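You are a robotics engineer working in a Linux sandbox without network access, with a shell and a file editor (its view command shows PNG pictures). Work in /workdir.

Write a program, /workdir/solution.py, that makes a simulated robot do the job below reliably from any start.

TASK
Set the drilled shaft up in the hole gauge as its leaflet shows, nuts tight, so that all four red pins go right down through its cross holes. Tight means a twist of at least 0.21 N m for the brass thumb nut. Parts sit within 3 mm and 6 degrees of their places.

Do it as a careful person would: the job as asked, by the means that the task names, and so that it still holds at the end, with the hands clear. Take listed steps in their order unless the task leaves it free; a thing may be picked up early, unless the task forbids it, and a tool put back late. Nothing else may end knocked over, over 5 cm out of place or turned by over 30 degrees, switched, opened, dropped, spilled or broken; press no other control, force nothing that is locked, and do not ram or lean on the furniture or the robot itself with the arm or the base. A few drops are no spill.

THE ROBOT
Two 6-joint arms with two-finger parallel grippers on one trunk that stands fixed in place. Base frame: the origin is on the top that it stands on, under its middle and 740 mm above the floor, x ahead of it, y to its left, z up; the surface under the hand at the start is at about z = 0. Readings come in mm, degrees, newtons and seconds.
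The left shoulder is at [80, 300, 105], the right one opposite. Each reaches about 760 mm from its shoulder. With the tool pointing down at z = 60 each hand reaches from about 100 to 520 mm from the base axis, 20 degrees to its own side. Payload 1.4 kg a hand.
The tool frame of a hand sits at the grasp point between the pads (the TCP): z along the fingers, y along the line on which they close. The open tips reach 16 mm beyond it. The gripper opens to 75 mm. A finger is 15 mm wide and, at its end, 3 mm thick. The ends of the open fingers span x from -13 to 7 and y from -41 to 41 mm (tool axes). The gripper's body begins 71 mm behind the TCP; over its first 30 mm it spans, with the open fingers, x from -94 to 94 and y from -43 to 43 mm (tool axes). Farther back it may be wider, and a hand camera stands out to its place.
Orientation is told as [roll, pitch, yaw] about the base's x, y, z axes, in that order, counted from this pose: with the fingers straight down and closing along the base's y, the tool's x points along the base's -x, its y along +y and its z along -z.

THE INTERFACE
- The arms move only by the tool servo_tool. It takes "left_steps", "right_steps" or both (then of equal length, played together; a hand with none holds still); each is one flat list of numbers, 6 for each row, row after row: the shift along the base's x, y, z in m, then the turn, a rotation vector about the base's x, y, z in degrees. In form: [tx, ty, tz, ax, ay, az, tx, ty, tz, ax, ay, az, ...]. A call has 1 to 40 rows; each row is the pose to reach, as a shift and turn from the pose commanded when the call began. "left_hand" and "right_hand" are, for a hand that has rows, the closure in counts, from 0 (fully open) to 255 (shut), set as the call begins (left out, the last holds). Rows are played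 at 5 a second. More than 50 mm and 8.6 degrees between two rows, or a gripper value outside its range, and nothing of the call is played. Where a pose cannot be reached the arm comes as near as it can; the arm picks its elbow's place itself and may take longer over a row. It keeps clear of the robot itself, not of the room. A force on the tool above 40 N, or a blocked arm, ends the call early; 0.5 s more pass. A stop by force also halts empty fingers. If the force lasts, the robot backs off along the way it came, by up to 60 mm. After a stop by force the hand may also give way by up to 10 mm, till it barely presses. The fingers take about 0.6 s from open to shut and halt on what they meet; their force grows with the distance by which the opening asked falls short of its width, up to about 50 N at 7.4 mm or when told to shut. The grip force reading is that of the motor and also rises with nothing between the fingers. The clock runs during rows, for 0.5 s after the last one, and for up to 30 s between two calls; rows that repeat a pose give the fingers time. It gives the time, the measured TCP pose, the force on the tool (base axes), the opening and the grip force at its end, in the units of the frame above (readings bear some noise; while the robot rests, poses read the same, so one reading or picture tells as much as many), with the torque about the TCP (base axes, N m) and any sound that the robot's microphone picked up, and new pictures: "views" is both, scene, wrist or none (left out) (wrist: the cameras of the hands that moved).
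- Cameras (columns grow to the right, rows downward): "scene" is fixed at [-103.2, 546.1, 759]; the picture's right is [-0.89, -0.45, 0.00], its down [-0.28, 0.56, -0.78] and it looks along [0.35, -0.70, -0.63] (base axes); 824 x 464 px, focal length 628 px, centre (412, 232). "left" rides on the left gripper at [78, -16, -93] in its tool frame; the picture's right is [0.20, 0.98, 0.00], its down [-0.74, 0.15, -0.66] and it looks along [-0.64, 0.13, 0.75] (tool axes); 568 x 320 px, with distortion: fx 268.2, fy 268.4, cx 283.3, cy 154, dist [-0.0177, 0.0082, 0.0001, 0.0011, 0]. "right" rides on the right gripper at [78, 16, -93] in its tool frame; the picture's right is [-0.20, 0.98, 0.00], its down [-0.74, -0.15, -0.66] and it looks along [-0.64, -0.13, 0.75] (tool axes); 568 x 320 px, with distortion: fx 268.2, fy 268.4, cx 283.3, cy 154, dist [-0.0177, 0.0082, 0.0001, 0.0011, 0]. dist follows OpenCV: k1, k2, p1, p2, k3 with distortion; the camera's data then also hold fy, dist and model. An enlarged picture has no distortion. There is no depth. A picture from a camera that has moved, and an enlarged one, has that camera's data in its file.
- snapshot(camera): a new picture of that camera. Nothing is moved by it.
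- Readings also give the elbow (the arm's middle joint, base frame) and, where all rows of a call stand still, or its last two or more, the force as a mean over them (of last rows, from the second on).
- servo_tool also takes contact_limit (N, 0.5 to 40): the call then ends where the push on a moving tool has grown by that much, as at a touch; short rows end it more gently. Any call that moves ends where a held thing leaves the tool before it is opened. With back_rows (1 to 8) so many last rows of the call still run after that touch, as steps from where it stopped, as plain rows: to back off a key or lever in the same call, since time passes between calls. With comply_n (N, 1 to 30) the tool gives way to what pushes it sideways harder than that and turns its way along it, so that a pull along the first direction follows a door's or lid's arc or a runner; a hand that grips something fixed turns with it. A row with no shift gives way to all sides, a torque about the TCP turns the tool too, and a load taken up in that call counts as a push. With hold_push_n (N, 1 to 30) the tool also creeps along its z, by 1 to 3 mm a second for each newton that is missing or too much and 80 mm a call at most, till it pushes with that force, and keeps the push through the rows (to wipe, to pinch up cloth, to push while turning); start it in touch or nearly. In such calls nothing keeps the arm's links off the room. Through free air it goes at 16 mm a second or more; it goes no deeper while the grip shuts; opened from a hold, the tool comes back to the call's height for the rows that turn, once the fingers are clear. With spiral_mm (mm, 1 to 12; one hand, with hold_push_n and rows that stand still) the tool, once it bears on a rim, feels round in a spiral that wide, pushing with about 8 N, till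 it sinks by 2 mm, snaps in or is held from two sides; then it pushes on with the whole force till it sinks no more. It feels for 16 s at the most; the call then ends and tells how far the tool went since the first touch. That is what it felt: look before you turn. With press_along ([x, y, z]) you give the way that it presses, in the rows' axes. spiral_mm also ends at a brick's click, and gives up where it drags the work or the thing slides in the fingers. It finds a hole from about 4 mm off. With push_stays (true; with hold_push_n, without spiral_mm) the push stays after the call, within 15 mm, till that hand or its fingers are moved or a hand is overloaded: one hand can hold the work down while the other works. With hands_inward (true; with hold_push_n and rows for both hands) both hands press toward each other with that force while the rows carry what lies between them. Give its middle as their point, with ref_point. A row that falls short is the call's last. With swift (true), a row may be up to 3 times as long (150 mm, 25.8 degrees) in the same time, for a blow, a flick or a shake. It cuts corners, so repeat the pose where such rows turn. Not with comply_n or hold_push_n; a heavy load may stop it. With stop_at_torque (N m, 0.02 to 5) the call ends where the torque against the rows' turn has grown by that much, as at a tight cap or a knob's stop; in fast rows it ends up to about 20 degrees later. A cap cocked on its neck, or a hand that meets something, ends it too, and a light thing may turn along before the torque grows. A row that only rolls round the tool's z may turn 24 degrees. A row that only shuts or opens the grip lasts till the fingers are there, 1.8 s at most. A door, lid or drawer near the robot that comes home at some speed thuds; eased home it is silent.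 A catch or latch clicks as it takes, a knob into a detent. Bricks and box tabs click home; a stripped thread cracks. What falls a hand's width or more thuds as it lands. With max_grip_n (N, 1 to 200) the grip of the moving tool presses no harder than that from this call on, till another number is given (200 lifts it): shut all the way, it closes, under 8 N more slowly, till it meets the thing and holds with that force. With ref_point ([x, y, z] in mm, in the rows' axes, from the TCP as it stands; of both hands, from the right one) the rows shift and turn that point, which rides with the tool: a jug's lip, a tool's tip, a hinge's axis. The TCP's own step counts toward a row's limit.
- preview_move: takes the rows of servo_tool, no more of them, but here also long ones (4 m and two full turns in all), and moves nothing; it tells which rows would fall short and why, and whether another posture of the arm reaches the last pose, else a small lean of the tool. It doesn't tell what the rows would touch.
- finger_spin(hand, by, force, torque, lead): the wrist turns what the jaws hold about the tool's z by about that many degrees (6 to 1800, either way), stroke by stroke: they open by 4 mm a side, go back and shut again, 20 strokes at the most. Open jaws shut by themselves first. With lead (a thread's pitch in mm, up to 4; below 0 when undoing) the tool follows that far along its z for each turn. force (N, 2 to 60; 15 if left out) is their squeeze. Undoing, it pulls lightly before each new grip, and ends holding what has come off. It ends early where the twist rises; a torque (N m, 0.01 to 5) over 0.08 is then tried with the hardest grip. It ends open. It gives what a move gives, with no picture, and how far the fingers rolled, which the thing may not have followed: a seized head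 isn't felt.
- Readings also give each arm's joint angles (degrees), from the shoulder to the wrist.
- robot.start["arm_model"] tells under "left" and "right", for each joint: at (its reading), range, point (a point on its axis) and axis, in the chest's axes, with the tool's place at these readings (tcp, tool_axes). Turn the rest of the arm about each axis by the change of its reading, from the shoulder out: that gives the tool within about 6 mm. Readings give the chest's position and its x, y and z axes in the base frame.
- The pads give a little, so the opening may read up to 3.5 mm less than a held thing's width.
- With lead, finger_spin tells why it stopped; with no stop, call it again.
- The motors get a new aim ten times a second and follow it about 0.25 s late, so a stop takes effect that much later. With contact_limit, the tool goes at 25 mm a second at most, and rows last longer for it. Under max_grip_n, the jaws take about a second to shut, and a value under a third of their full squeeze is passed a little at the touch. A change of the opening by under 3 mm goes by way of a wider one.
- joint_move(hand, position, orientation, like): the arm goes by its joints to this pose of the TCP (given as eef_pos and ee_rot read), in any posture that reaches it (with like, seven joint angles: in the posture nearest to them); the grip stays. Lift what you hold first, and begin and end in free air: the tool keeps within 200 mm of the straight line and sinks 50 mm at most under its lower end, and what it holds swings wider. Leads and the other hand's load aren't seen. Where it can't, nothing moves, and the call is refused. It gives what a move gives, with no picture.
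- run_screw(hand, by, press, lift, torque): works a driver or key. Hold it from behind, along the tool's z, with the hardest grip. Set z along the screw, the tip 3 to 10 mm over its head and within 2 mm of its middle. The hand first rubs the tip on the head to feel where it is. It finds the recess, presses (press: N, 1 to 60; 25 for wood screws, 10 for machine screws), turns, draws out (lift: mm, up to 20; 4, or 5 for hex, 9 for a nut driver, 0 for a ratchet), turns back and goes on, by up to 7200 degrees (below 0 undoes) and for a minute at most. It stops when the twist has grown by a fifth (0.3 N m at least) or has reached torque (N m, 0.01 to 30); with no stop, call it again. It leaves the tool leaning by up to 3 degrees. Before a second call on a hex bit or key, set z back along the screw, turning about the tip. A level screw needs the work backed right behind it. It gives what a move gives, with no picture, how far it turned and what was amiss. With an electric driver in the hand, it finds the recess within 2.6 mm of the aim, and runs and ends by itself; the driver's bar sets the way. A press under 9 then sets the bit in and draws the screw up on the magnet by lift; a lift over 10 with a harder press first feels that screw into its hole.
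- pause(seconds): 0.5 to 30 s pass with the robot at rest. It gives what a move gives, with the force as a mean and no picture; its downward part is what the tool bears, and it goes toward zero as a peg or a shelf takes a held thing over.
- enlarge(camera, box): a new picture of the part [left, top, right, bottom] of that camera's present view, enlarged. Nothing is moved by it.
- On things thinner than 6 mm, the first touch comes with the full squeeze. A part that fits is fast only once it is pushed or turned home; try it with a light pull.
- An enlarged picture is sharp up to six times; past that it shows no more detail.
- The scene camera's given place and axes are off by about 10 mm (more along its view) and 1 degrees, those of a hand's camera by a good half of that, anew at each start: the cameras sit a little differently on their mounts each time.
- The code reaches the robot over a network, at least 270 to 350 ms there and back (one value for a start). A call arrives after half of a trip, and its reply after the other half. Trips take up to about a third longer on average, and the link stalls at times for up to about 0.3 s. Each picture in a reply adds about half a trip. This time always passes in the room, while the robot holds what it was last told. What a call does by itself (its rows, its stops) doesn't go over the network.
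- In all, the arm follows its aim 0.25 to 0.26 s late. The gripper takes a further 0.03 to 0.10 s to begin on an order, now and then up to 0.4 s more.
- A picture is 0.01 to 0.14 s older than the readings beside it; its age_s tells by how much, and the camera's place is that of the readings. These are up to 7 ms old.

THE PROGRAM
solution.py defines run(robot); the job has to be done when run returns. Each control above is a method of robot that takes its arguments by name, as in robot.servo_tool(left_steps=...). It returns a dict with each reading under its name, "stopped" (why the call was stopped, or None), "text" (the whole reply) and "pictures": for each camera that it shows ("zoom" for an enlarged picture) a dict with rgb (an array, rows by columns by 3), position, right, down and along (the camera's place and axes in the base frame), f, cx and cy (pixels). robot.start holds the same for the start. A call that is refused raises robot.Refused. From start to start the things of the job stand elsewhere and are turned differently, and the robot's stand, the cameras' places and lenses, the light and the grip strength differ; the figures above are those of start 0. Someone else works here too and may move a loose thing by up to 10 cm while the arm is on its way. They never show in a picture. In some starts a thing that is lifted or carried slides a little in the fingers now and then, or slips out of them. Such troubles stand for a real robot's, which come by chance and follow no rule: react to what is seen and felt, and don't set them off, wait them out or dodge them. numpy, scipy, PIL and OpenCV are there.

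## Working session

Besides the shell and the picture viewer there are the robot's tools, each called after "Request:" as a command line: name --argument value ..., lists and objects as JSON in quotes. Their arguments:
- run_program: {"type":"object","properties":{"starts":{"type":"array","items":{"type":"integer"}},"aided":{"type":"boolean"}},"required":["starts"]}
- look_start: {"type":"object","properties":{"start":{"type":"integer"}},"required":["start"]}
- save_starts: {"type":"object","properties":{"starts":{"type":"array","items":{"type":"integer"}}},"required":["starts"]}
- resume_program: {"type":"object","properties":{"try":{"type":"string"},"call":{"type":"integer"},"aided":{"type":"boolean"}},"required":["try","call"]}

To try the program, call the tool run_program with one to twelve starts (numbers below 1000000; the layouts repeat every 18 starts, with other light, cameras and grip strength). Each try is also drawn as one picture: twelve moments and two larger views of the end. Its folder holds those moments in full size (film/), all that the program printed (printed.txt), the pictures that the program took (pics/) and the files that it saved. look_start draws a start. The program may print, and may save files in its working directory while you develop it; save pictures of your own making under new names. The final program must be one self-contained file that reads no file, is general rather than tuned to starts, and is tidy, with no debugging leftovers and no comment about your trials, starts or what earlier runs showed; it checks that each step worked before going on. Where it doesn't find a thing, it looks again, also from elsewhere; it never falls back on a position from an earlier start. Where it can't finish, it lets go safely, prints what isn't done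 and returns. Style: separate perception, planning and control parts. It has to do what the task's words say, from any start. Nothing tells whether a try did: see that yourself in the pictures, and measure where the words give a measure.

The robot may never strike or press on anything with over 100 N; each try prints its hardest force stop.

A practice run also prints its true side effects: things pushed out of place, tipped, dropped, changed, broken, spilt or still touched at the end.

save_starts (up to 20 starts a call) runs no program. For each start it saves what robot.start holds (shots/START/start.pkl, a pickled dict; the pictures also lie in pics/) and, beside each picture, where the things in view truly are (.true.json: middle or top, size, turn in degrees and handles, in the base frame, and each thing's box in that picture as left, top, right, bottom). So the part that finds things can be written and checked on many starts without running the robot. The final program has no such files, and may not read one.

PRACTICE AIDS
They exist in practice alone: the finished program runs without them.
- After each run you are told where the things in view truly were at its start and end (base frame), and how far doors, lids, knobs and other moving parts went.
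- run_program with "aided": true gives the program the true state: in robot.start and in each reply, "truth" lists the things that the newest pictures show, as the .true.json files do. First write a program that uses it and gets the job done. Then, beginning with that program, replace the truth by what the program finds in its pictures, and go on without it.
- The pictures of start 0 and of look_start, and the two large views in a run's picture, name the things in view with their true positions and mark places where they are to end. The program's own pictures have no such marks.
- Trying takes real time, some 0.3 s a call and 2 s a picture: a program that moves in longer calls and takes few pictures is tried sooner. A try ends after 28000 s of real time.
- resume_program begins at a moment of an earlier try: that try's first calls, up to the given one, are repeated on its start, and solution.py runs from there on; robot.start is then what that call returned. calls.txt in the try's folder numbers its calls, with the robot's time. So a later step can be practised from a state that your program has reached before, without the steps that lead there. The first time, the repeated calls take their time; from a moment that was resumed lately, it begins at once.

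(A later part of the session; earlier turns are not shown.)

View /workdir/pics/m0.png

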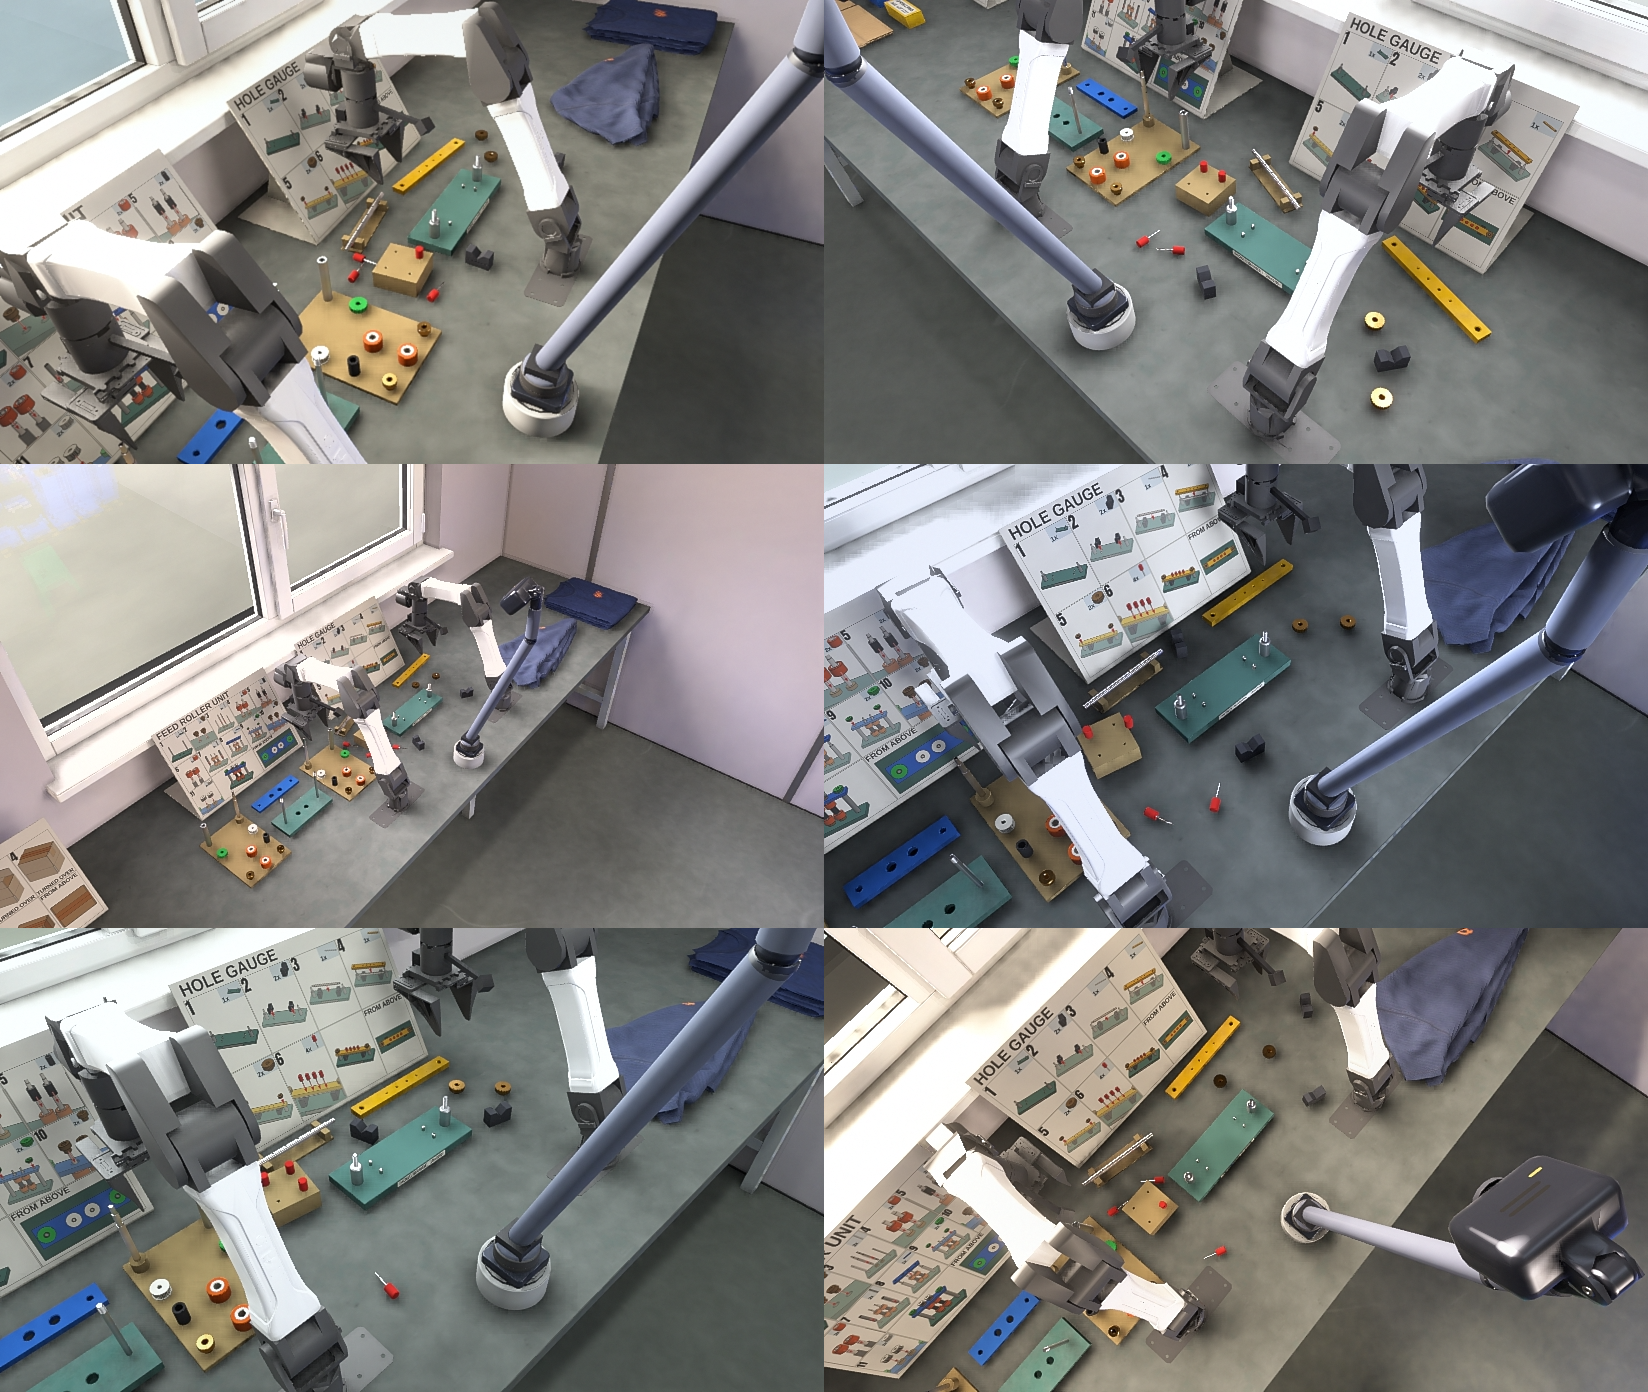

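View /workdir/pics/m1.png

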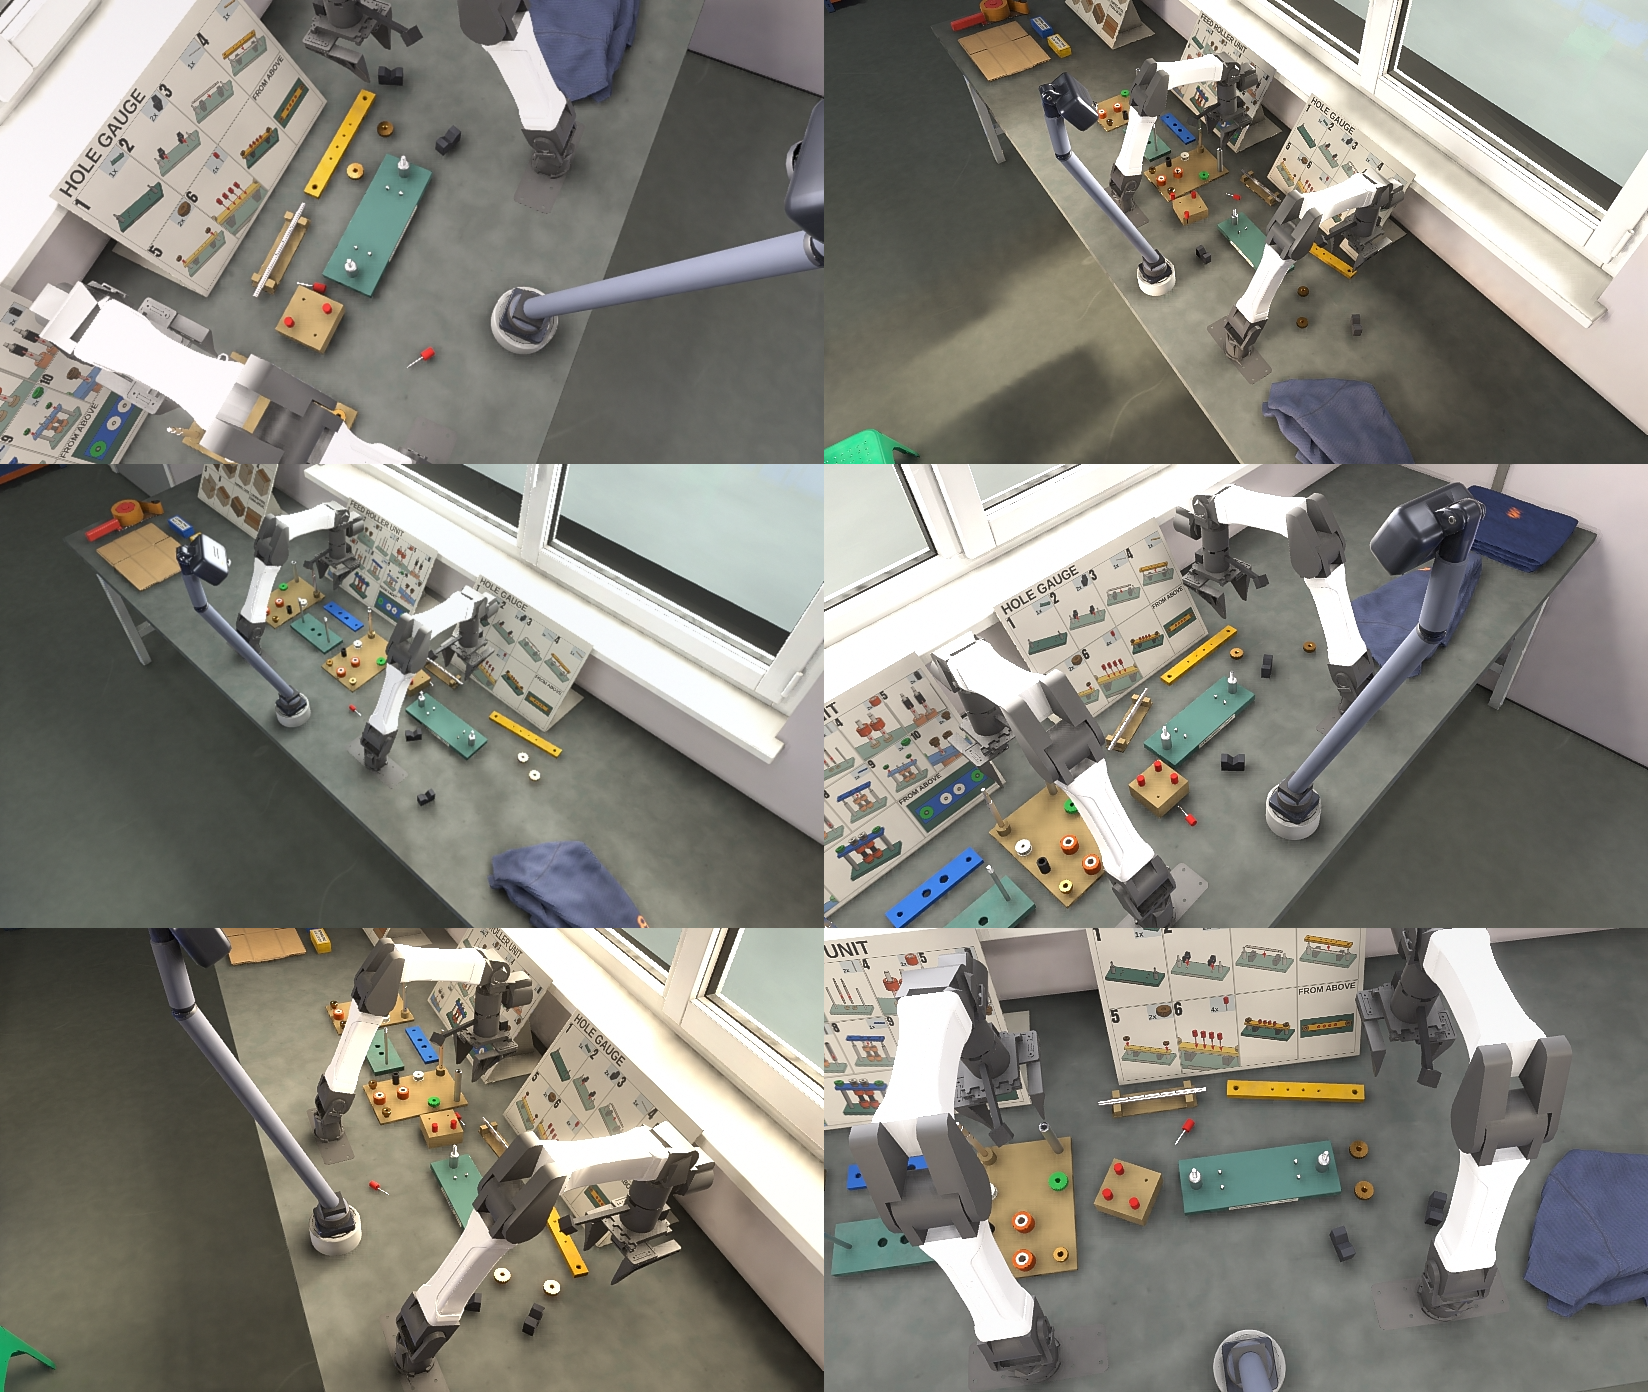

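View /workdir/pics/m2.png

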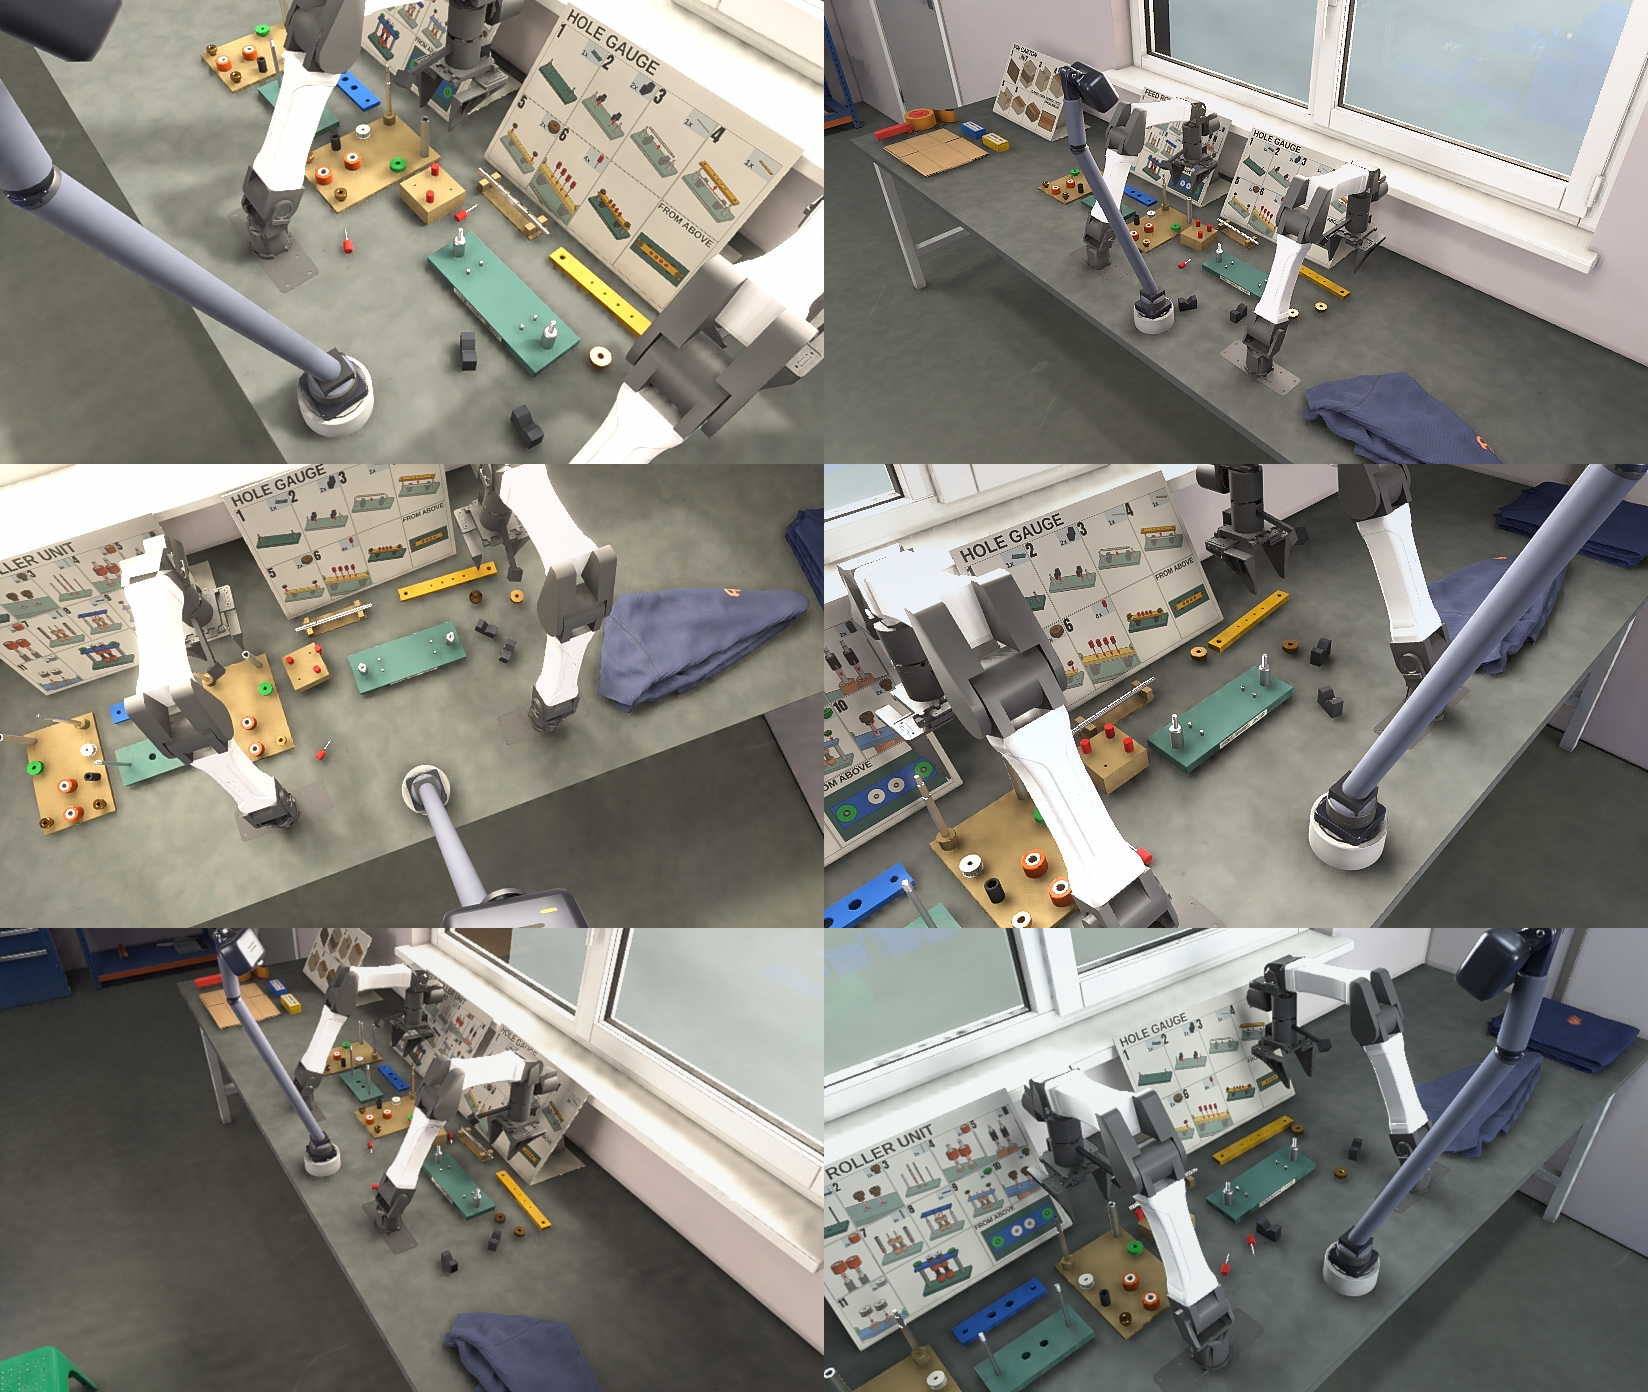

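```bash
cd /workdir; python3 -c "
import json,pickle
for s in range(18):
    T={}
    for c in ('scene','left','right'):
        for t in json.load(open(f'shots/{s}/pics/000_{c}.true.json'))['things']:
            T[(t['name'],tuple(t['centre']))]=t
    d=pickle.load(open(f'shots/{s}/start.pkl','rb'))
    print('==',s,d['right_eef_pos'],d['left_eef_pos'],d['chest position'], round(d['pictures']['scene']['f']), d['pictures']['right']['f'],d['pictures']['right']['rgb'].shape)
    for k in sorted(T):
        t=T[k]
        if t['name'] in('vee block','drilled shaft','gauge bar','check pin','brass thumb nut','hole gauge base') or 'pin' in t['name']:
            print('   ',t['name'],t['centre'],t['size'],t['yaw'],t['tilt'],t['foot_top_z'], {a:b for a,b in t.items() if a not in ('name','centre','size','yaw','tilt','foot_top_z','box')} or '')
    print('    other:',[(k[0],k[1][:2]) for k in T if k[0] not in ('vee block','drilled shaft','gauge bar','check pin','brass thumb nut','hole gauge base')])
"
```

```text
== 0 [397.2, -296.2, 118.8] [397.6, 296.3, 111.5] [0.0, 0.0, 105.0] 628 268.2 (320, 568, 3)
    brass thumb nut [296.0, -565.0, 8.0] [30.0, 30.0, 16.0] 57.0 0 [0.0, 16.0] 
    brass thumb nut [350.0, -641.0, 8.0] [30.0, 30.0, 16.0] 47.0 0 [0.0, 16.0] 
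    check pin [225.0, -142.0, 7.0] [14.0, 14.0, 50.0] 175.0 90 [0.0, 14.0] 
    check pin [276.0, -177.0, 30.0] [14.0, 14.0, 50.0] 96.0 0 [5.0, 55.0] 
    check pin [372.0, -155.0, 7.0] [14.0, 14.0, 50.0] 88.0 90 [-3.0, 17.0] 
    check pin [372.0, -124.0, 7.0] [14.0, 14.0, 50.0] -177.0 90 [-1.0, 15.0] 
    drilled shaft [424.0, -240.0, 21.0] [180.0, 10.0, 10.0] -82.0 0 [16.0, 26.0] 
    gauge bar [404.0, -483.0, 6.0] [232.0, 28.0, 12.0] -99.0 0 [0.0, 12.0] 
    hole gauge base [287.0, -360.0, 39.0] [250.0, 90.0, 77.0] -90.0 0 [0.0, 77.0] 
    vee block [157.0, -589.0, 15.0] [20.0, 46.0, 30.0] -4.0 0 [0.0, 30.0] 
    vee block [190.0, -242.0, 15.0] [20.0, 46.0, 30.0] -93.0 0 [0.0, 30.0] 
    other: [('roller shaft', (382.0, 352.0)), ('single shaft rest', (424.0, -240.0)), ('toothed pulley', (322.0, 352.0)), ('top plate', (382.0, 210.0)), ('long pillar', (382.0, 464.0))]
== 1 [398.1, -295.9, 126.9] [397.8, 296.1, 106.1] [0.1, 0.1, 105.1] 637 268.2 (320, 568, 3)
    brass thumb nut [182.0, -400.0, 8.0] [30.0, 30.0, 16.0] -101.0 0 [0.0, 16.0] 
    brass thumb nut [286.0, -317.0, 8.0] [30.0, 30.0, 16.0] -164.0 0 [0.0, 16.0] 
    check pin [168.0, 79.0, 7.0] [14.0, 14.0, 50.0] -93.0 90 [0.0, 14.0] 
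    check pin [173.0, 30.0, 7.0] [14.0, 14.0, 50.0] 37.0 90 [0.0, 14.0] 
    check pin [336.0, 107.0, 30.0] [14.0, 14.0, 50.0] 95.0 0 [5.0, 55.0] 
    check pin [339.0, 63.0, 30.0] [14.0, 14.0, 50.0] 95.0 0 [5.0, 55.0] 
    drilled shaft [421.0, 4.0, 21.0] [180.0, 10.0, 10.0] -111.0 0 [16.0, 26.0] 
    gauge bar [411.0, -346.0, 6.0] [232.0, 28.0, 12.0] -107.0 0 [0.0, 12.0] 
    vee block [161.0, -71.0, 15.0] [20.0, 46.0, 30.0] 151.0 0 [0.0, 30.0] 
    vee block [245.0, -375.0, 15.0] [20.0, 46.0, 30.0] 54.0 0 [0.0, 30.0] 
    other: [('roller shaft', (382.0, 318.0)), ('long pillar', (382.0, 206.0)), ('toothed pulley', (322.0, 318.0)), ('thumb nut', (322.0, 206.0)), ('kitting board', (292.0, 262.0)), ('short sleeve', (262.0, 318.0))]
== 2 [397.0, -295.3, 118.6] [396.2, 295.3, 112.6] [-0.1, 0.1, 104.8] 637 268.2 (320, 568, 3)
    brass thumb nut [345.0, -281.0, 8.0] [30.0, 30.0, 16.0] 72.0 0 [0.0, 16.0] 
    brass thumb nut [372.0, -189.0, 8.0] [30.0, 30.0, 16.0] 44.0 0 [0.0, 16.0] 
    check pin [205.0, 108.0, 7.0] [14.0, 14.0, 50.0] 117.0 90 [0.0, 14.0] 
    check pin [345.0, 204.0, 7.0] [14.0, 14.0, 50.0] 113.0 90 [0.0, 14.0] 
    drilled shaft [433.0, 120.0, 21.0] [180.0, 10.0, 10.0] -74.0 0 [16.0, 26.0] 
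    gauge bar [444.0, -255.0, 6.0] [232.0, 28.0, 12.0] 96.0 0 [0.0, 12.0] 
    pin holder [311.0, 140.0, 18.0] [80.0, 80.0, 35.0] -90.0 0 [0.0, 35.0] 
    vee block [167.0, 57.0, 15.0] [20.0, 46.0, 30.0] 70.0 0 [0.0, 30.0] 
    vee block [193.0, -267.0, 15.0] [20.0, 46.0, 30.0] 148.0 0 [0.0, 30.0] 
    other: [('long pillar', (382.0, 256.0)), ('roller shaft', (382.0, 368.0)), ('thumb nut', (322.0, 256.0)), ('toothed pulley', (322.0, 368.0)), ('kitting board', (292.0, 312.0)), ('feed roller', (262.0, 312.0)), ('short sleeve', (262.0, 368.0)), ('pin holder', (311.0, 140.0))]
== 3 [394.0, -296.2, 122.5] [396.9, 295.1, 124.0] [-0.0, 0.1, 105.0] 610 268.2 (320, 568, 3)
    brass thumb nut [233.0, -336.0, 8.0] [30.0, 30.0, 16.0] 22.0 0 [0.0, 16.0] 
    brass thumb nut [291.0, -263.0, 8.0] [30.0, 30.0, 16.0] -119.0 0 [0.0, 16.0] 
    check pin [134.0, 98.0, 7.0] [14.0, 14.0, 50.0] -144.0 90 [0.0, 14.0] 
    check pin [169.0, 188.0, 7.0] [14.0, 14.0, 50.0] 109.0 90 [0.0, 14.0] 
    check pin [322.0, 125.0, 30.0] [14.0, 14.0, 50.0] -90.0 4 [4.0, 55.0] 
    check pin [351.0, 185.0, 30.0] [14.0, 14.0, 50.0] 77.0 0 [5.0, 55.0] 
    drilled shaft [417.0, 65.0, 21.0] [180.0, 10.0, 10.0] -88.0 0 [16.0, 26.0] 
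    gauge bar [430.0, -260.0, 6.0] [232.0, 28.0, 12.0] -89.0 0 [0.0, 12.0] 
    pin holder [324.0, 169.0, 18.0] [80.0, 80.0, 35.0] -103.0 0 [0.0, 35.0] 
    vee block [158.0, 1.0, 15.0] [20.0, 46.0, 30.0] 166.0 0 [0.0, 30.0] 
    vee block [416.0, -62.0, 15.0] [20.0, 46.0, 30.0] -116.0 0 [0.0, 30.0] 
    other: [('long pillar', (382.0, 256.0)), ('roller shaft', (382.0, 368.0)), ('toothed pulley', (322.0, 368.0)), ('kitting board', (292.0, 312.0)), ('feed roller', (262.0, 312.0)), ('pin holder', (324.0, 169.0))]
== 4 [397.0, -295.0, 118.8] [392.3, 295.4, 113.4] [0.0, 0.2, 105.0] 637 268.2 (320, 568, 3)
    brass thumb nut [284.0, -318.0, 8.0] [30.0, 30.0, 16.0] -166.0 0 [0.0, 16.0] 
    brass thumb nut [348.0, -259.0, 8.0] [30.0, 30.0, 16.0] 134.0 0 [0.0, 16.0] 
    check pin [117.0, 136.0, 7.0] [14.0, 14.0, 50.0] -96.0 90 [0.0, 14.0] 
    check pin [319.0, 120.0, 30.0] [14.0, 14.0, 50.0] 81.0 0 [5.0, 55.0] 
    check pin [363.0, 114.0, 30.0] [14.0, 14.0, 50.0] 81.0 0 [5.0, 55.0] 
    check pin [369.0, 157.0, 30.0] [14.0, 14.0, 50.0] 81.0 0 [5.0, 55.0] 
    drilled shaft [427.0, 65.0, 21.0] [180.0, 10.0, 10.0] -90.0 0 [16.0, 26.0] 
    gauge bar [427.0, -190.0, 6.0] [232.0, 28.0, 12.0] -90.0 0 [0.0, 12.0] 
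    vee block [239.0, -249.0, 15.0] [20.0, 46.0, 30.0] -15.0 0 [0.0, 30.0] 
    vee block [372.0, -48.0, 15.0] [20.0, 46.0, 30.0] 106.0 0 [0.0, 30.0] 
    other: [('long pillar', (382.0, 256.0)), ('roller shaft', (382.0, 368.0)), ('thumb nut', (322.0, 256.0)), ('toothed pulley', (322.0, 368.0)), ('kitting board', (292.0, 312.0)), ('feed roller', (262.0, 312.0))]
== 5 [397.0, -295.0, 119.2] [396.8, 295.4, 112.6] [0.2, 0.2, 105.1] 488 268.2 (320, 568, 3)
    brass thumb nut [294.0, -242.0, 8.0] [30.0, 30.0, 16.0] -18.0 0 [0.0, 16.0] 
    brass thumb nut [333.0, -119.0, 8.0] [30.0, 30.0, 16.0] -18.0 0 [0.0, 16.0] 
    check pin [98.0, 176.0, 7.0] [14.0, 14.0, 50.0] -25.0 90 [0.0, 14.0] 
    check pin [239.0, 168.0, 30.0] [14.0, 14.0, 50.0] 90.0 0 [5.0, 55.0] 
    check pin [300.0, 145.0, 7.0] [14.0, 14.0, 50.0] -45.0 90 [0.0, 14.0] 
    check pin [316.0, 233.0, 7.0] [14.0, 14.0, 50.0] 163.0 90 [0.0, 14.0] 
    drilled shaft [384.0, 157.0, 21.0] [180.0, 10.0, 10.0] -102.0 0 [16.0, 26.0] 
    gauge bar [401.0, -139.0, 6.0] [232.0, 28.0, 12.0] -89.0 0 [0.0, 12.0] 
    pin holder [261.0, 190.0, 18.0] [80.0, 80.0, 35.0] -90.0 0 [0.0, 35.0] 
    vee block [150.0, -221.0, 15.0] [20.0, 46.0, 30.0] -21.0 0 [0.0, 30.0] 
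    vee block [298.0, -381.0, 15.0] [20.0, 46.0, 30.0] 49.0 0 [0.0, 30.0] 
    other: [('long pillar', (332.0, 306.0)), ('roller shaft', (332.0, 418.0)), ('thumb nut', (272.0, 306.0)), ('single shaft rest', (384.0, 157.0)), ('pin holder', (261.0, 190.0)), ('kitting board', (242.0, 362.0))]
== 6 [398.6, -294.6, 118.3] [397.3, 295.5, 109.9] [-0.1, 0.0, 105.1] 625 268.2 (320, 568, 3)
    brass thumb nut [357.0, -231.0, 8.0] [30.0, 30.0, 16.0] 162.0 0 [0.0, 16.0] 
    brass thumb nut [368.0, -131.0, 8.0] [30.0, 30.0, 16.0] 124.0 0 [0.0, 16.0] 
    check pin [127.0, 123.0, 7.0] [14.0, 14.0, 50.0] -32.0 90 [0.0, 14.0] 
    check pin [289.0, 118.0, 30.0] [14.0, 14.0, 50.0] 90.0 0 [5.0, 55.0] 
    check pin [333.0, 162.0, 30.0] [14.0, 14.0, 50.0] 90.0 0 [5.0, 55.0] 
    check pin [341.0, 88.0, 7.0] [14.0, 14.0, 50.0] -78.0 90 [0.0, 14.0] 
    drilled shaft [415.0, 55.0, 21.0] [180.0, 10.0, 10.0] -88.0 0 [16.0, 26.0] 
    gauge bar [420.0, -175.0, 6.0] [232.0, 28.0, 12.0] -90.0 0 [0.0, 12.0] 
    pin holder [311.0, 140.0, 18.0] [80.0, 80.0, 35.0] -90.0 0 [0.0, 35.0] 
    vee block [242.0, -255.0, 15.0] [20.0, 46.0, 30.0] -19.0 0 [0.0, 30.0] 
    vee block [397.0, -338.0, 15.0] [20.0, 46.0, 30.0] -69.0 0 [0.0, 30.0] 
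    other: [('long pillar', (381.0, 256.0)), ('roller shaft', (381.0, 368.0)), ('kitting board', (291.0, 312.0)), ('pin holder', (311.0, 140.0)), ('bronze bush', (201.0, 256.0)), ('top plate', (381.0, 510.0))]
== 7 [396.5, -295.4, 119.1] [395.5, 295.5, 114.2] [-0.1, -0.1, 105.1] 637 268.2 (320, 568, 3)
    brass thumb nut [236.0, -337.0, 8.0] [30.0, 30.0, 16.0] 77.0 0 [0.0, 16.0] 
    brass thumb nut [300.0, -261.0, 8.0] [30.0, 30.0, 16.0] 61.0 0 [0.0, 16.0] 
    check pin [178.0, 126.0, 30.0] [14.0, 14.0, 50.0] 159.0 0 [5.0, 55.0] 
    check pin [183.0, 211.0, 30.0] [14.0, 14.0, 50.0] 90.0 5 [4.0, 55.0] 
    check pin [237.0, 181.0, 30.0] [14.0, 14.0, 50.0] 82.0 0 [5.0, 55.0] 
    check pin [351.0, 143.0, 7.0] [14.0, 14.0, 50.0] 31.0 90 [0.0, 14.0] 
    drilled shaft [439.0, 120.0, 21.0] [180.0, 10.0, 10.0] -85.0 0 [16.0, 26.0] 
    gauge bar [427.0, -182.0, 6.0] [232.0, 28.0, 12.0] 102.0 0 [0.0, 12.0] 
    vee block [149.0, -5.0, 15.0] [20.0, 46.0, 30.0] 3.0 0 [0.0, 30.0] 
    vee block [342.0, -423.0, 15.0] [20.0, 46.0, 30.0] -33.0 0 [0.0, 30.0] 
    other: [('long pillar', (381.0, 256.0)), ('roller shaft', (382.0, 368.0)), ('thumb nut', (321.0, 256.0)), ('toothed pulley', (321.0, 368.0)), ('kitting board', (291.0, 312.0)), ('feed roller', (261.0, 312.0))]
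== 8 [396.8, -295.2, 119.2] [397.9, 296.5, 102.9] [-0.1, -0.0, 104.9] 637 268.2 (320, 568, 3)
    brass thumb nut [333.0, -655.0, 8.0] [30.0, 30.0, 16.0] -130.0 0 [0.0, 16.0] 
    brass thumb nut [357.0, -594.0, 8.0] [30.0, 30.0, 16.0] 170.0 0 [0.0, 16.0] 
    check pin [136.0, -129.0, 7.0] [14.0, 14.0, 50.0] 179.0 90 [0.0, 14.0] 
    check pin [363.0, -150.0, 30.0] [14.0, 14.0, 50.0] 83.0 0 [5.0, 55.0] 
    check pin [379.0, -205.0, 7.0] [14.0, 14.0, 50.0] -21.0 90 [-2.0, 16.0] 
    drilled shaft [431.0, -205.0, 21.0] [180.0, 10.0, 10.0] -91.0 1 [16.0, 26.0] 
    gauge bar [428.0, -544.0, 6.0] [232.0, 28.0, 12.0] -83.0 0 [0.0, 12.0] 
    hole gauge base [287.0, -360.0, 39.0] [250.0, 90.0, 77.0] -90.0 0 [0.0, 77.0] 
    pin holder [338.0, -169.0, 18.0] [80.0, 80.0, 35.0] -97.0 0 [0.0, 35.0] 
    vee block [70.0, -491.0, 15.0] [20.0, 46.0, 30.0] -106.0 0 [0.0, 30.0] 
    vee block [192.0, -320.0, 15.0] [20.0, 46.0, 30.0] 53.0 0 [0.0, 30.0] 
    other: [('roller shaft', (382.0, 352.0)), ('toothed pulley', (322.0, 352.0)), ('top plate', (382.0, 210.0)), ('single shaft rest', (431.0, -205.0)), ('short sleeve', (262.0, 352.0)), ('pin holder', (338.0, -169.0))]
== 9 [396.2, -295.7, 119.7] [396.9, 295.1, 112.9] [0.0, -0.1, 105.1] 637 268.2 (320, 568, 3)
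    brass thumb nut [245.0, -389.0, 8.0] [30.0, 30.0, 16.0] 60.0 0 [0.0, 16.0] 
    brass thumb nut [361.0, -262.0, 8.0] [30.0, 30.0, 16.0] 161.0 0 [0.0, 16.0] 
    check pin [151.0, 128.0, 7.0] [14.0, 14.0, 50.0] 80.0 90 [-1.0, 15.0] 
    check pin [204.0, 101.0, 30.0] [14.0, 14.0, 50.0] 89.0 0 [5.0, 55.0] 
    check pin [248.0, 100.0, 30.0] [14.0, 14.0, 50.0] 89.0 0 [5.0, 55.0] 
    check pin [249.0, 144.0, 30.0] [14.0, 14.0, 50.0] 89.0 0 [5.0, 55.0] 
    drilled shaft [399.0, 41.0, 21.0] [180.0, 10.0, 10.0] -69.0 0 [16.0, 26.0] 
    gauge bar [428.0, -210.0, 6.0] [232.0, 28.0, 12.0] -90.0 0 [0.0, 12.0] 
    vee block [160.0, -16.0, 15.0] [20.0, 46.0, 30.0] 128.0 0 [0.0, 30.0] 
    vee block [279.0, -271.0, 15.0] [20.0, 46.0, 30.0] 31.0 0 [0.0, 30.0] 
    other: [('long pillar', (381.0, 256.0)), ('roller shaft', (381.0, 368.0)), ('thumb nut', (321.0, 256.0)), ('toothed pulley', (321.0, 368.0)), ('kitting board', (291.0, 312.0)), ('feed roller', (261.0, 312.0))]
== 10 [397.9, -294.8, 119.3] [395.9, 295.1, 112.7] [-0.1, -0.0, 105.0] 637 268.2 (320, 568, 3)
    brass thumb nut [268.0, -202.0, 8.0] [30.0, 30.0, 16.0] -88.0 0 [0.0, 16.0] 
    brass thumb nut [342.0, -257.0, 8.0] [30.0, 30.0, 16.0] 89.0 0 [0.0, 16.0] 
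    check pin [117.0, 87.0, 7.0] [14.0, 14.0, 50.0] -150.0 90 [0.0, 14.0] 
    check pin [280.0, 191.0, 30.0] [14.0, 14.0, 50.0] 86.0 0 [5.0, 55.0] 
    check pin [324.0, 188.0, 30.0] [14.0, 14.0, 50.0] 86.0 0 [5.0, 55.0] 
    check pin [361.0, 234.0, 7.0] [14.0, 14.0, 50.0] -172.0 90 [0.0, 14.0] 
    drilled shaft [415.0, 121.0, 21.0] [180.0, 10.0, 10.0] -85.0 0 [16.0, 26.0] 
    gauge bar [422.0, -131.0, 6.0] [232.0, 28.0, 12.0] -96.0 0 [0.0, 12.0] 
    pin holder [304.0, 211.0, 18.0] [80.0, 80.0, 35.0] -94.0 0 [0.0, 35.0] 
    vee block [185.0, -234.0, 15.0] [20.0, 46.0, 30.0] 62.0 0 [0.0, 30.0] 
    vee block [279.0, -306.0, 15.0] [20.0, 46.0, 30.0] -49.0 0 [0.0, 30.0] 
    other: [('long pillar', (382.0, 306.0)), ('thumb nut', (322.0, 306.0)), ('roller shaft', (382.0, 418.0)), ('pin holder', (304.0, 211.0)), ('kitting board', (292.0, 362.0)), ('toothed pulley', (322.0, 418.0))]
== 11 [396.1, -295.1, 119.0] [395.7, 295.8, 111.8] [-0.1, 0.2, 105.0] 637 268.2 (320, 568, 3)
    brass thumb nut [240.0, -221.0, 8.0] [30.0, 30.0, 16.0] 164.0 0 [0.0, 16.0] 
    brass thumb nut [310.0, -228.0, 8.0] [30.0, 30.0, 16.0] 129.0 0 [0.0, 16.0] 
    check pin [259.0, 137.0, 30.0] [14.0, 14.0, 50.0] 63.0 0 [5.0, 55.0] 
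    check pin [279.0, 176.0, 30.0] [14.0, 14.0, 50.0] 63.0 0 [5.0, 55.0] 
    check pin [318.0, 156.0, 30.0] [14.0, 14.0, 50.0] 63.0 0 [5.0, 55.0] 
    check pin [383.0, 51.0, 7.0] [14.0, 14.0, 50.0] 51.0 90 [0.0, 14.0] 
    drilled shaft [450.0, 94.0, 21.0] [180.0, 10.0, 10.0] -89.0 0 [16.0, 26.0] 
    gauge bar [434.0, -146.0, 6.0] [232.0, 28.0, 12.0] 80.0 0 [0.0, 12.0] 
    vee block [159.0, -168.0, 15.0] [20.0, 46.0, 30.0] -79.0 0 [0.0, 30.0] 
    vee block [193.0, -325.0, 15.0] [20.0, 46.0, 30.0] 65.0 0 [0.0, 30.0] 
    other: [('long pillar', (382.0, 256.0)), ('roller shaft', (382.0, 368.0)), ('thumb nut', (322.0, 256.0)), ('toothed pulley', (322.0, 368.0)), ('kitting board', (292.0, 312.0)), ('feed roller', (262.0, 312.0))]
== 12 [397.6, -295.1, 118.8] [398.3, 295.4, 111.9] [-0.0, -0.1, 104.9] 637 268.2 (320, 568, 3)
    brass thumb nut [335.0, -170.0, 8.0] [30.0, 30.0, 16.0] -95.0 0 [0.0, 16.0] 
    brass thumb nut [350.0, -234.0, 8.0] [30.0, 30.0, 16.0] 46.0 0 [0.0, 16.0] 
    check pin [161.0, 227.0, 7.0] [14.0, 14.0, 50.0] -25.0 90 [0.0, 14.0] 
    check pin [307.0, 194.0, 30.0] [14.0, 14.0, 50.0] 90.0 0 [5.0, 55.0] 
    check pin [352.0, 238.0, 30.0] [14.0, 14.0, 50.0] 90.0 0 [5.0, 55.0] 
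    check pin [359.0, 156.0, 7.0] [14.0, 14.0, 50.0] -87.0 90 [-2.0, 16.0] 
    drilled shaft [427.0, 120.0, 21.0] [180.0, 10.0, 10.0] -91.0 0 [16.0, 26.0] 
    gauge bar [421.0, -112.0, 6.0] [232.0, 28.0, 12.0] -88.0 0 [0.0, 12.0] 
    pin holder [330.0, 216.0, 18.0] [80.0, 80.0, 35.0] -90.0 0 [0.0, 35.0] 
    vee block [181.0, -184.0, 15.0] [20.0, 46.0, 30.0] -9.0 0 [0.0, 30.0] 
    vee block [189.0, -52.0, 15.0] [20.0, 46.0, 30.0] -35.0 0 [0.0, 30.0] 
    other: [('long pillar', (382.0, 306.0)), ('thumb nut', (322.0, 306.0)), ('roller shaft', (382.0, 418.0)), ('pin holder', (330.0, 216.0)), ('kitting board', (292.0, 362.0)), ('toothed pulley', (322.0, 418.0))]
== 13 [396.4, -295.9, 126.5] [395.7, 295.2, 120.5] [-0.0, -0.0, 105.0] 637 268.2 (320, 568, 3)
    brass thumb nut [254.0, -249.0, 8.0] [30.0, 30.0, 16.0] -116.0 0 [0.0, 16.0] 
    brass thumb nut [325.0, -288.0, 8.0] [30.0, 30.0, 16.0] 12.0 0 [0.0, 16.0] 
    check pin [224.0, 113.0, 7.0] [14.0, 14.0, 50.0] -86.0 90 [0.0, 14.0] 
    check pin [316.0, 144.0, 30.0] [14.0, 14.0, 50.0] 96.0 0 [5.0, 55.0] 
    check pin [355.0, 192.0, 30.0] [14.0, 14.0, 50.0] 96.0 0 [5.0, 55.0] 
    check pin [359.0, 148.0, 30.0] [14.0, 14.0, 50.0] 96.0 0 [5.0, 55.0] 
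    drilled shaft [432.0, 100.0, 21.0] [180.0, 10.0, 10.0] -95.0 0 [16.0, 26.0] 
    gauge bar [424.0, -193.0, 6.0] [232.0, 28.0, 12.0] -93.0 0 [0.0, 12.0] 
    vee block [95.0, -25.0, 15.0] [20.0, 46.0, 30.0] 60.0 0 [0.0, 30.0] 
    vee block [157.0, -149.0, 15.0] [20.0, 46.0, 30.0] -89.0 0 [0.0, 30.0] 
    other: [('long pillar', (382.0, 256.0)), ('roller shaft', (382.0, 368.0)), ('thumb nut', (322.0, 256.0)), ('toothed pulley', (322.0, 368.0)), ('kitting board', (292.0, 312.0)), ('feed roller', (262.0, 312.0))]
== 14 [395.7, -295.5, 119.9] [398.8, 295.1, 113.1] [0.0, 0.2, 105.0] 466 268.2 (320, 568, 3)
    brass thumb nut [337.0, -345.0, 8.0] [30.0, 30.0, 16.0] 13.0 0 [0.0, 16.0] 
    brass thumb nut [368.0, -256.0, 8.0] [30.0, 30.0, 16.0] -61.0 0 [0.0, 16.0] 
    check pin [154.0, 176.0, 7.0] [14.0, 14.0, 50.0] -142.0 90 [0.0, 14.0] 
    check pin [317.0, 134.0, 30.0] [14.0, 14.0, 50.0] 97.0 0 [5.0, 55.0] 
    check pin [356.0, 183.0, 30.0] [14.0, 14.0, 50.0] 97.0 0 [5.0, 55.0] 
    check pin [360.0, 118.0, 30.0] [14.0, 14.0, 50.0] -61.0 2 [5.0, 55.0] 
    drilled shaft [427.0, 65.0, 21.0] [180.0, 10.0, 10.0] -90.0 0 [16.0, 26.0] 
    gauge bar [426.0, -209.0, 6.0] [232.0, 28.0, 12.0] -92.0 0 [0.0, 12.0] 
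    vee block [223.0, -275.0, 15.0] [20.0, 46.0, 30.0] -134.0 0 [0.0, 30.0] 
    vee block [288.0, -250.0, 15.0] [20.0, 46.0, 30.0] 134.0 0 [0.0, 30.0] 
    other: [('long pillar', (382.0, 256.0)), ('roller shaft', (382.0, 368.0)), ('thumb nut', (322.0, 256.0)), ('toothed pulley', (322.0, 368.0)), ('kitting board', (292.0, 312.0)), ('feed roller', (262.0, 312.0))]
== 15 [397.3, -295.6, 119.9] [398.7, 294.9, 114.0] [0.1, 0.1, 105.1] 637 268.2 (320, 568, 3)
    brass thumb nut [327.0, -279.0, 8.0] [30.0, 30.0, 16.0] -68.0 0 [0.0, 16.0] 
    brass thumb nut [436.0, -150.0, 8.0] [30.0, 30.0, 16.0] 85.0 0 [0.0, 16.0] 
    check pin [191.0, 206.0, 7.0] [14.0, 14.0, 50.0] -87.0 90 [0.0, 14.0] 
    check pin [318.0, 108.0, 30.0] [14.0, 14.0, 50.0] 90.0 0 [5.0, 55.0] 
    check pin [362.0, 108.0, 30.0] [14.0, 14.0, 50.0] 90.0 0 [5.0, 55.0] 
    check pin [362.0, 152.0, 30.0] [14.0, 14.0, 50.0] 90.0 0 [5.0, 55.0] 
    drilled shaft [428.0, 50.0, 21.0] [180.0, 10.0, 10.0] -88.0 0 [16.0, 26.0] 
    gauge bar [446.0, -302.0, 6.0] [232.0, 28.0, 12.0] 96.0 0 [0.0, 12.0] 
    vee block [176.0, -199.0, 15.0] [20.0, 46.0, 30.0] 68.0 0 [0.0, 30.0] 
    vee block [271.0, -298.0, 15.0] [20.0, 46.0, 30.0] -167.0 0 [0.0, 30.0] 
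    other: [('long pillar', (382.0, 256.0)), ('roller shaft', (382.0, 368.0)), ('thumb nut', (322.0, 256.0)), ('toothed pulley', (322.0, 368.0)), ('kitting board', (292.0, 312.0)), ('feed roller', (262.0, 312.0))]
== 16 [396.6, -295.7, 124.2] [398.5, 294.9, 123.2] [-0.1, -0.4, 105.1] 637 268.2 (320, 568, 3)
    brass thumb nut [319.0, -424.0, 8.0] [30.0, 30.0, 16.0] 101.0 0 [0.0, 16.0] 
    brass thumb nut [336.0, -487.0, 8.0] [30.0, 30.0, 16.0] -2.0 0 [0.0, 16.0] 
    check pin [103.0, -169.0, 7.0] [14.0, 14.0, 50.0] -123.0 90 [0.0, 14.0] 
    check pin [149.0, -4.0, 7.0] [14.0, 14.0, 50.0] 162.0 90 [0.0, 14.0] 
    check pin [378.0, -78.0, 7.0] [14.0, 14.0, 50.0] 158.0 90 [-3.0, 17.0] 
    drilled shaft [427.0, -135.0, 21.0] [180.0, 10.0, 10.0] -90.0 0 [16.0, 26.0] 
    gauge bar [414.0, -389.0, 6.0] [232.0, 28.0, 12.0] -94.0 0 [0.0, 12.0] 
    hole gauge base [286.0, -260.0, 39.0] [250.0, 90.0, 77.0] -90.0 0 [0.0, 77.0] 
    vee block [126.0, -492.0, 15.0] [20.0, 46.0, 30.0] 1.0 0 [0.0, 30.0] 
    vee block [261.0, -485.0, 15.0] [20.0, 46.0, 30.0] -51.0 0 [0.0, 30.0] 
    other: [('top plate', (382.0, 310.0)), ('roller shaft', (382.0, 168.0)), ('roller shaft', (382.0, 452.0)), ('feed roller leaflet', (570.0, 310.0)), ('feed unit base', (261.0, 310.0)), ('toothed pulley', (322.0, 168.0))]
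== 17 [397.7, -295.2, 122.2] [394.3, 295.7, 113.8] [0.1, -0.1, 104.9] 637 268.2 (320, 568, 3)
    brass thumb nut [187.0, -204.0, 8.0] [30.0, 30.0, 16.0] 44.0 0 [0.0, 16.0] 
    brass thumb nut [356.0, -253.0, 8.0] [30.0, 30.0, 16.0] 88.0 0 [0.0, 16.0] 
    check pin [174.0, 84.0, 7.0] [14.0, 14.0, 50.0] 55.0 90 [0.0, 14.0] 
    check pin [178.0, 150.0, 7.0] [14.0, 14.0, 50.0] -144.0 90 [0.0, 14.0] 
    check pin [364.0, 208.0, 29.0] [14.0, 14.0, 50.0] -156.0 7 [4.0, 55.0] 
    drilled shaft [410.0, 111.0, 21.0] [180.0, 10.0, 10.0] -91.0 0 [16.0, 26.0] 
    gauge bar [407.0, -158.0, 6.0] [232.0, 28.0, 12.0] 87.0 0 [0.0, 12.0] 
    pin holder [326.0, 173.0, 18.0] [80.0, 80.0, 35.0] -79.0 0 [0.0, 35.0] 
    vee block [177.0, 35.0, 15.0] [20.0, 46.0, 30.0] -80.0 0 [0.0, 30.0] 
    vee block [212.0, -288.0, 15.0] [20.0, 46.0, 30.0] 24.0 0 [0.0, 30.0] 
    other: [('long pillar', (381.0, 256.0)), ('roller shaft', (381.0, 368.0)), ('thumb nut', (321.0, 256.0)), ('toothed pulley', (321.0, 368.0)), ('kitting board', (291.0, 312.0)), ('feed roller', (261.0, 312.0)), ('pin holder', (326.0, 173.0))]
```

```bash
cd /workdir; cat > solution.py <<'EOF'
from PIL import Image
def run(robot):
    boxes=[[265,0,405,80],[400,0,545,80],[265,70,405,155],[400,50,545,140],[350,205,520,295],[265,140,405,200],[395,135,545,190],[265,220,350,300],[490,200,640,340]]
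    for i,b in enumerate(boxes):
        r=robot.enlarge(camera='scene',box=b)
        p=r['pictures']['zoom']
        print(i,p['rgb'].shape,{k:v for k,v in p.items() if k!='rgb'})
        print(r['text'])
        Image.fromarray(p['rgb']).save(f'z{i}.png')
    print([m for m in dir(robot) if not m.startswith('_')])
EOF
```

```text
(no output)
```

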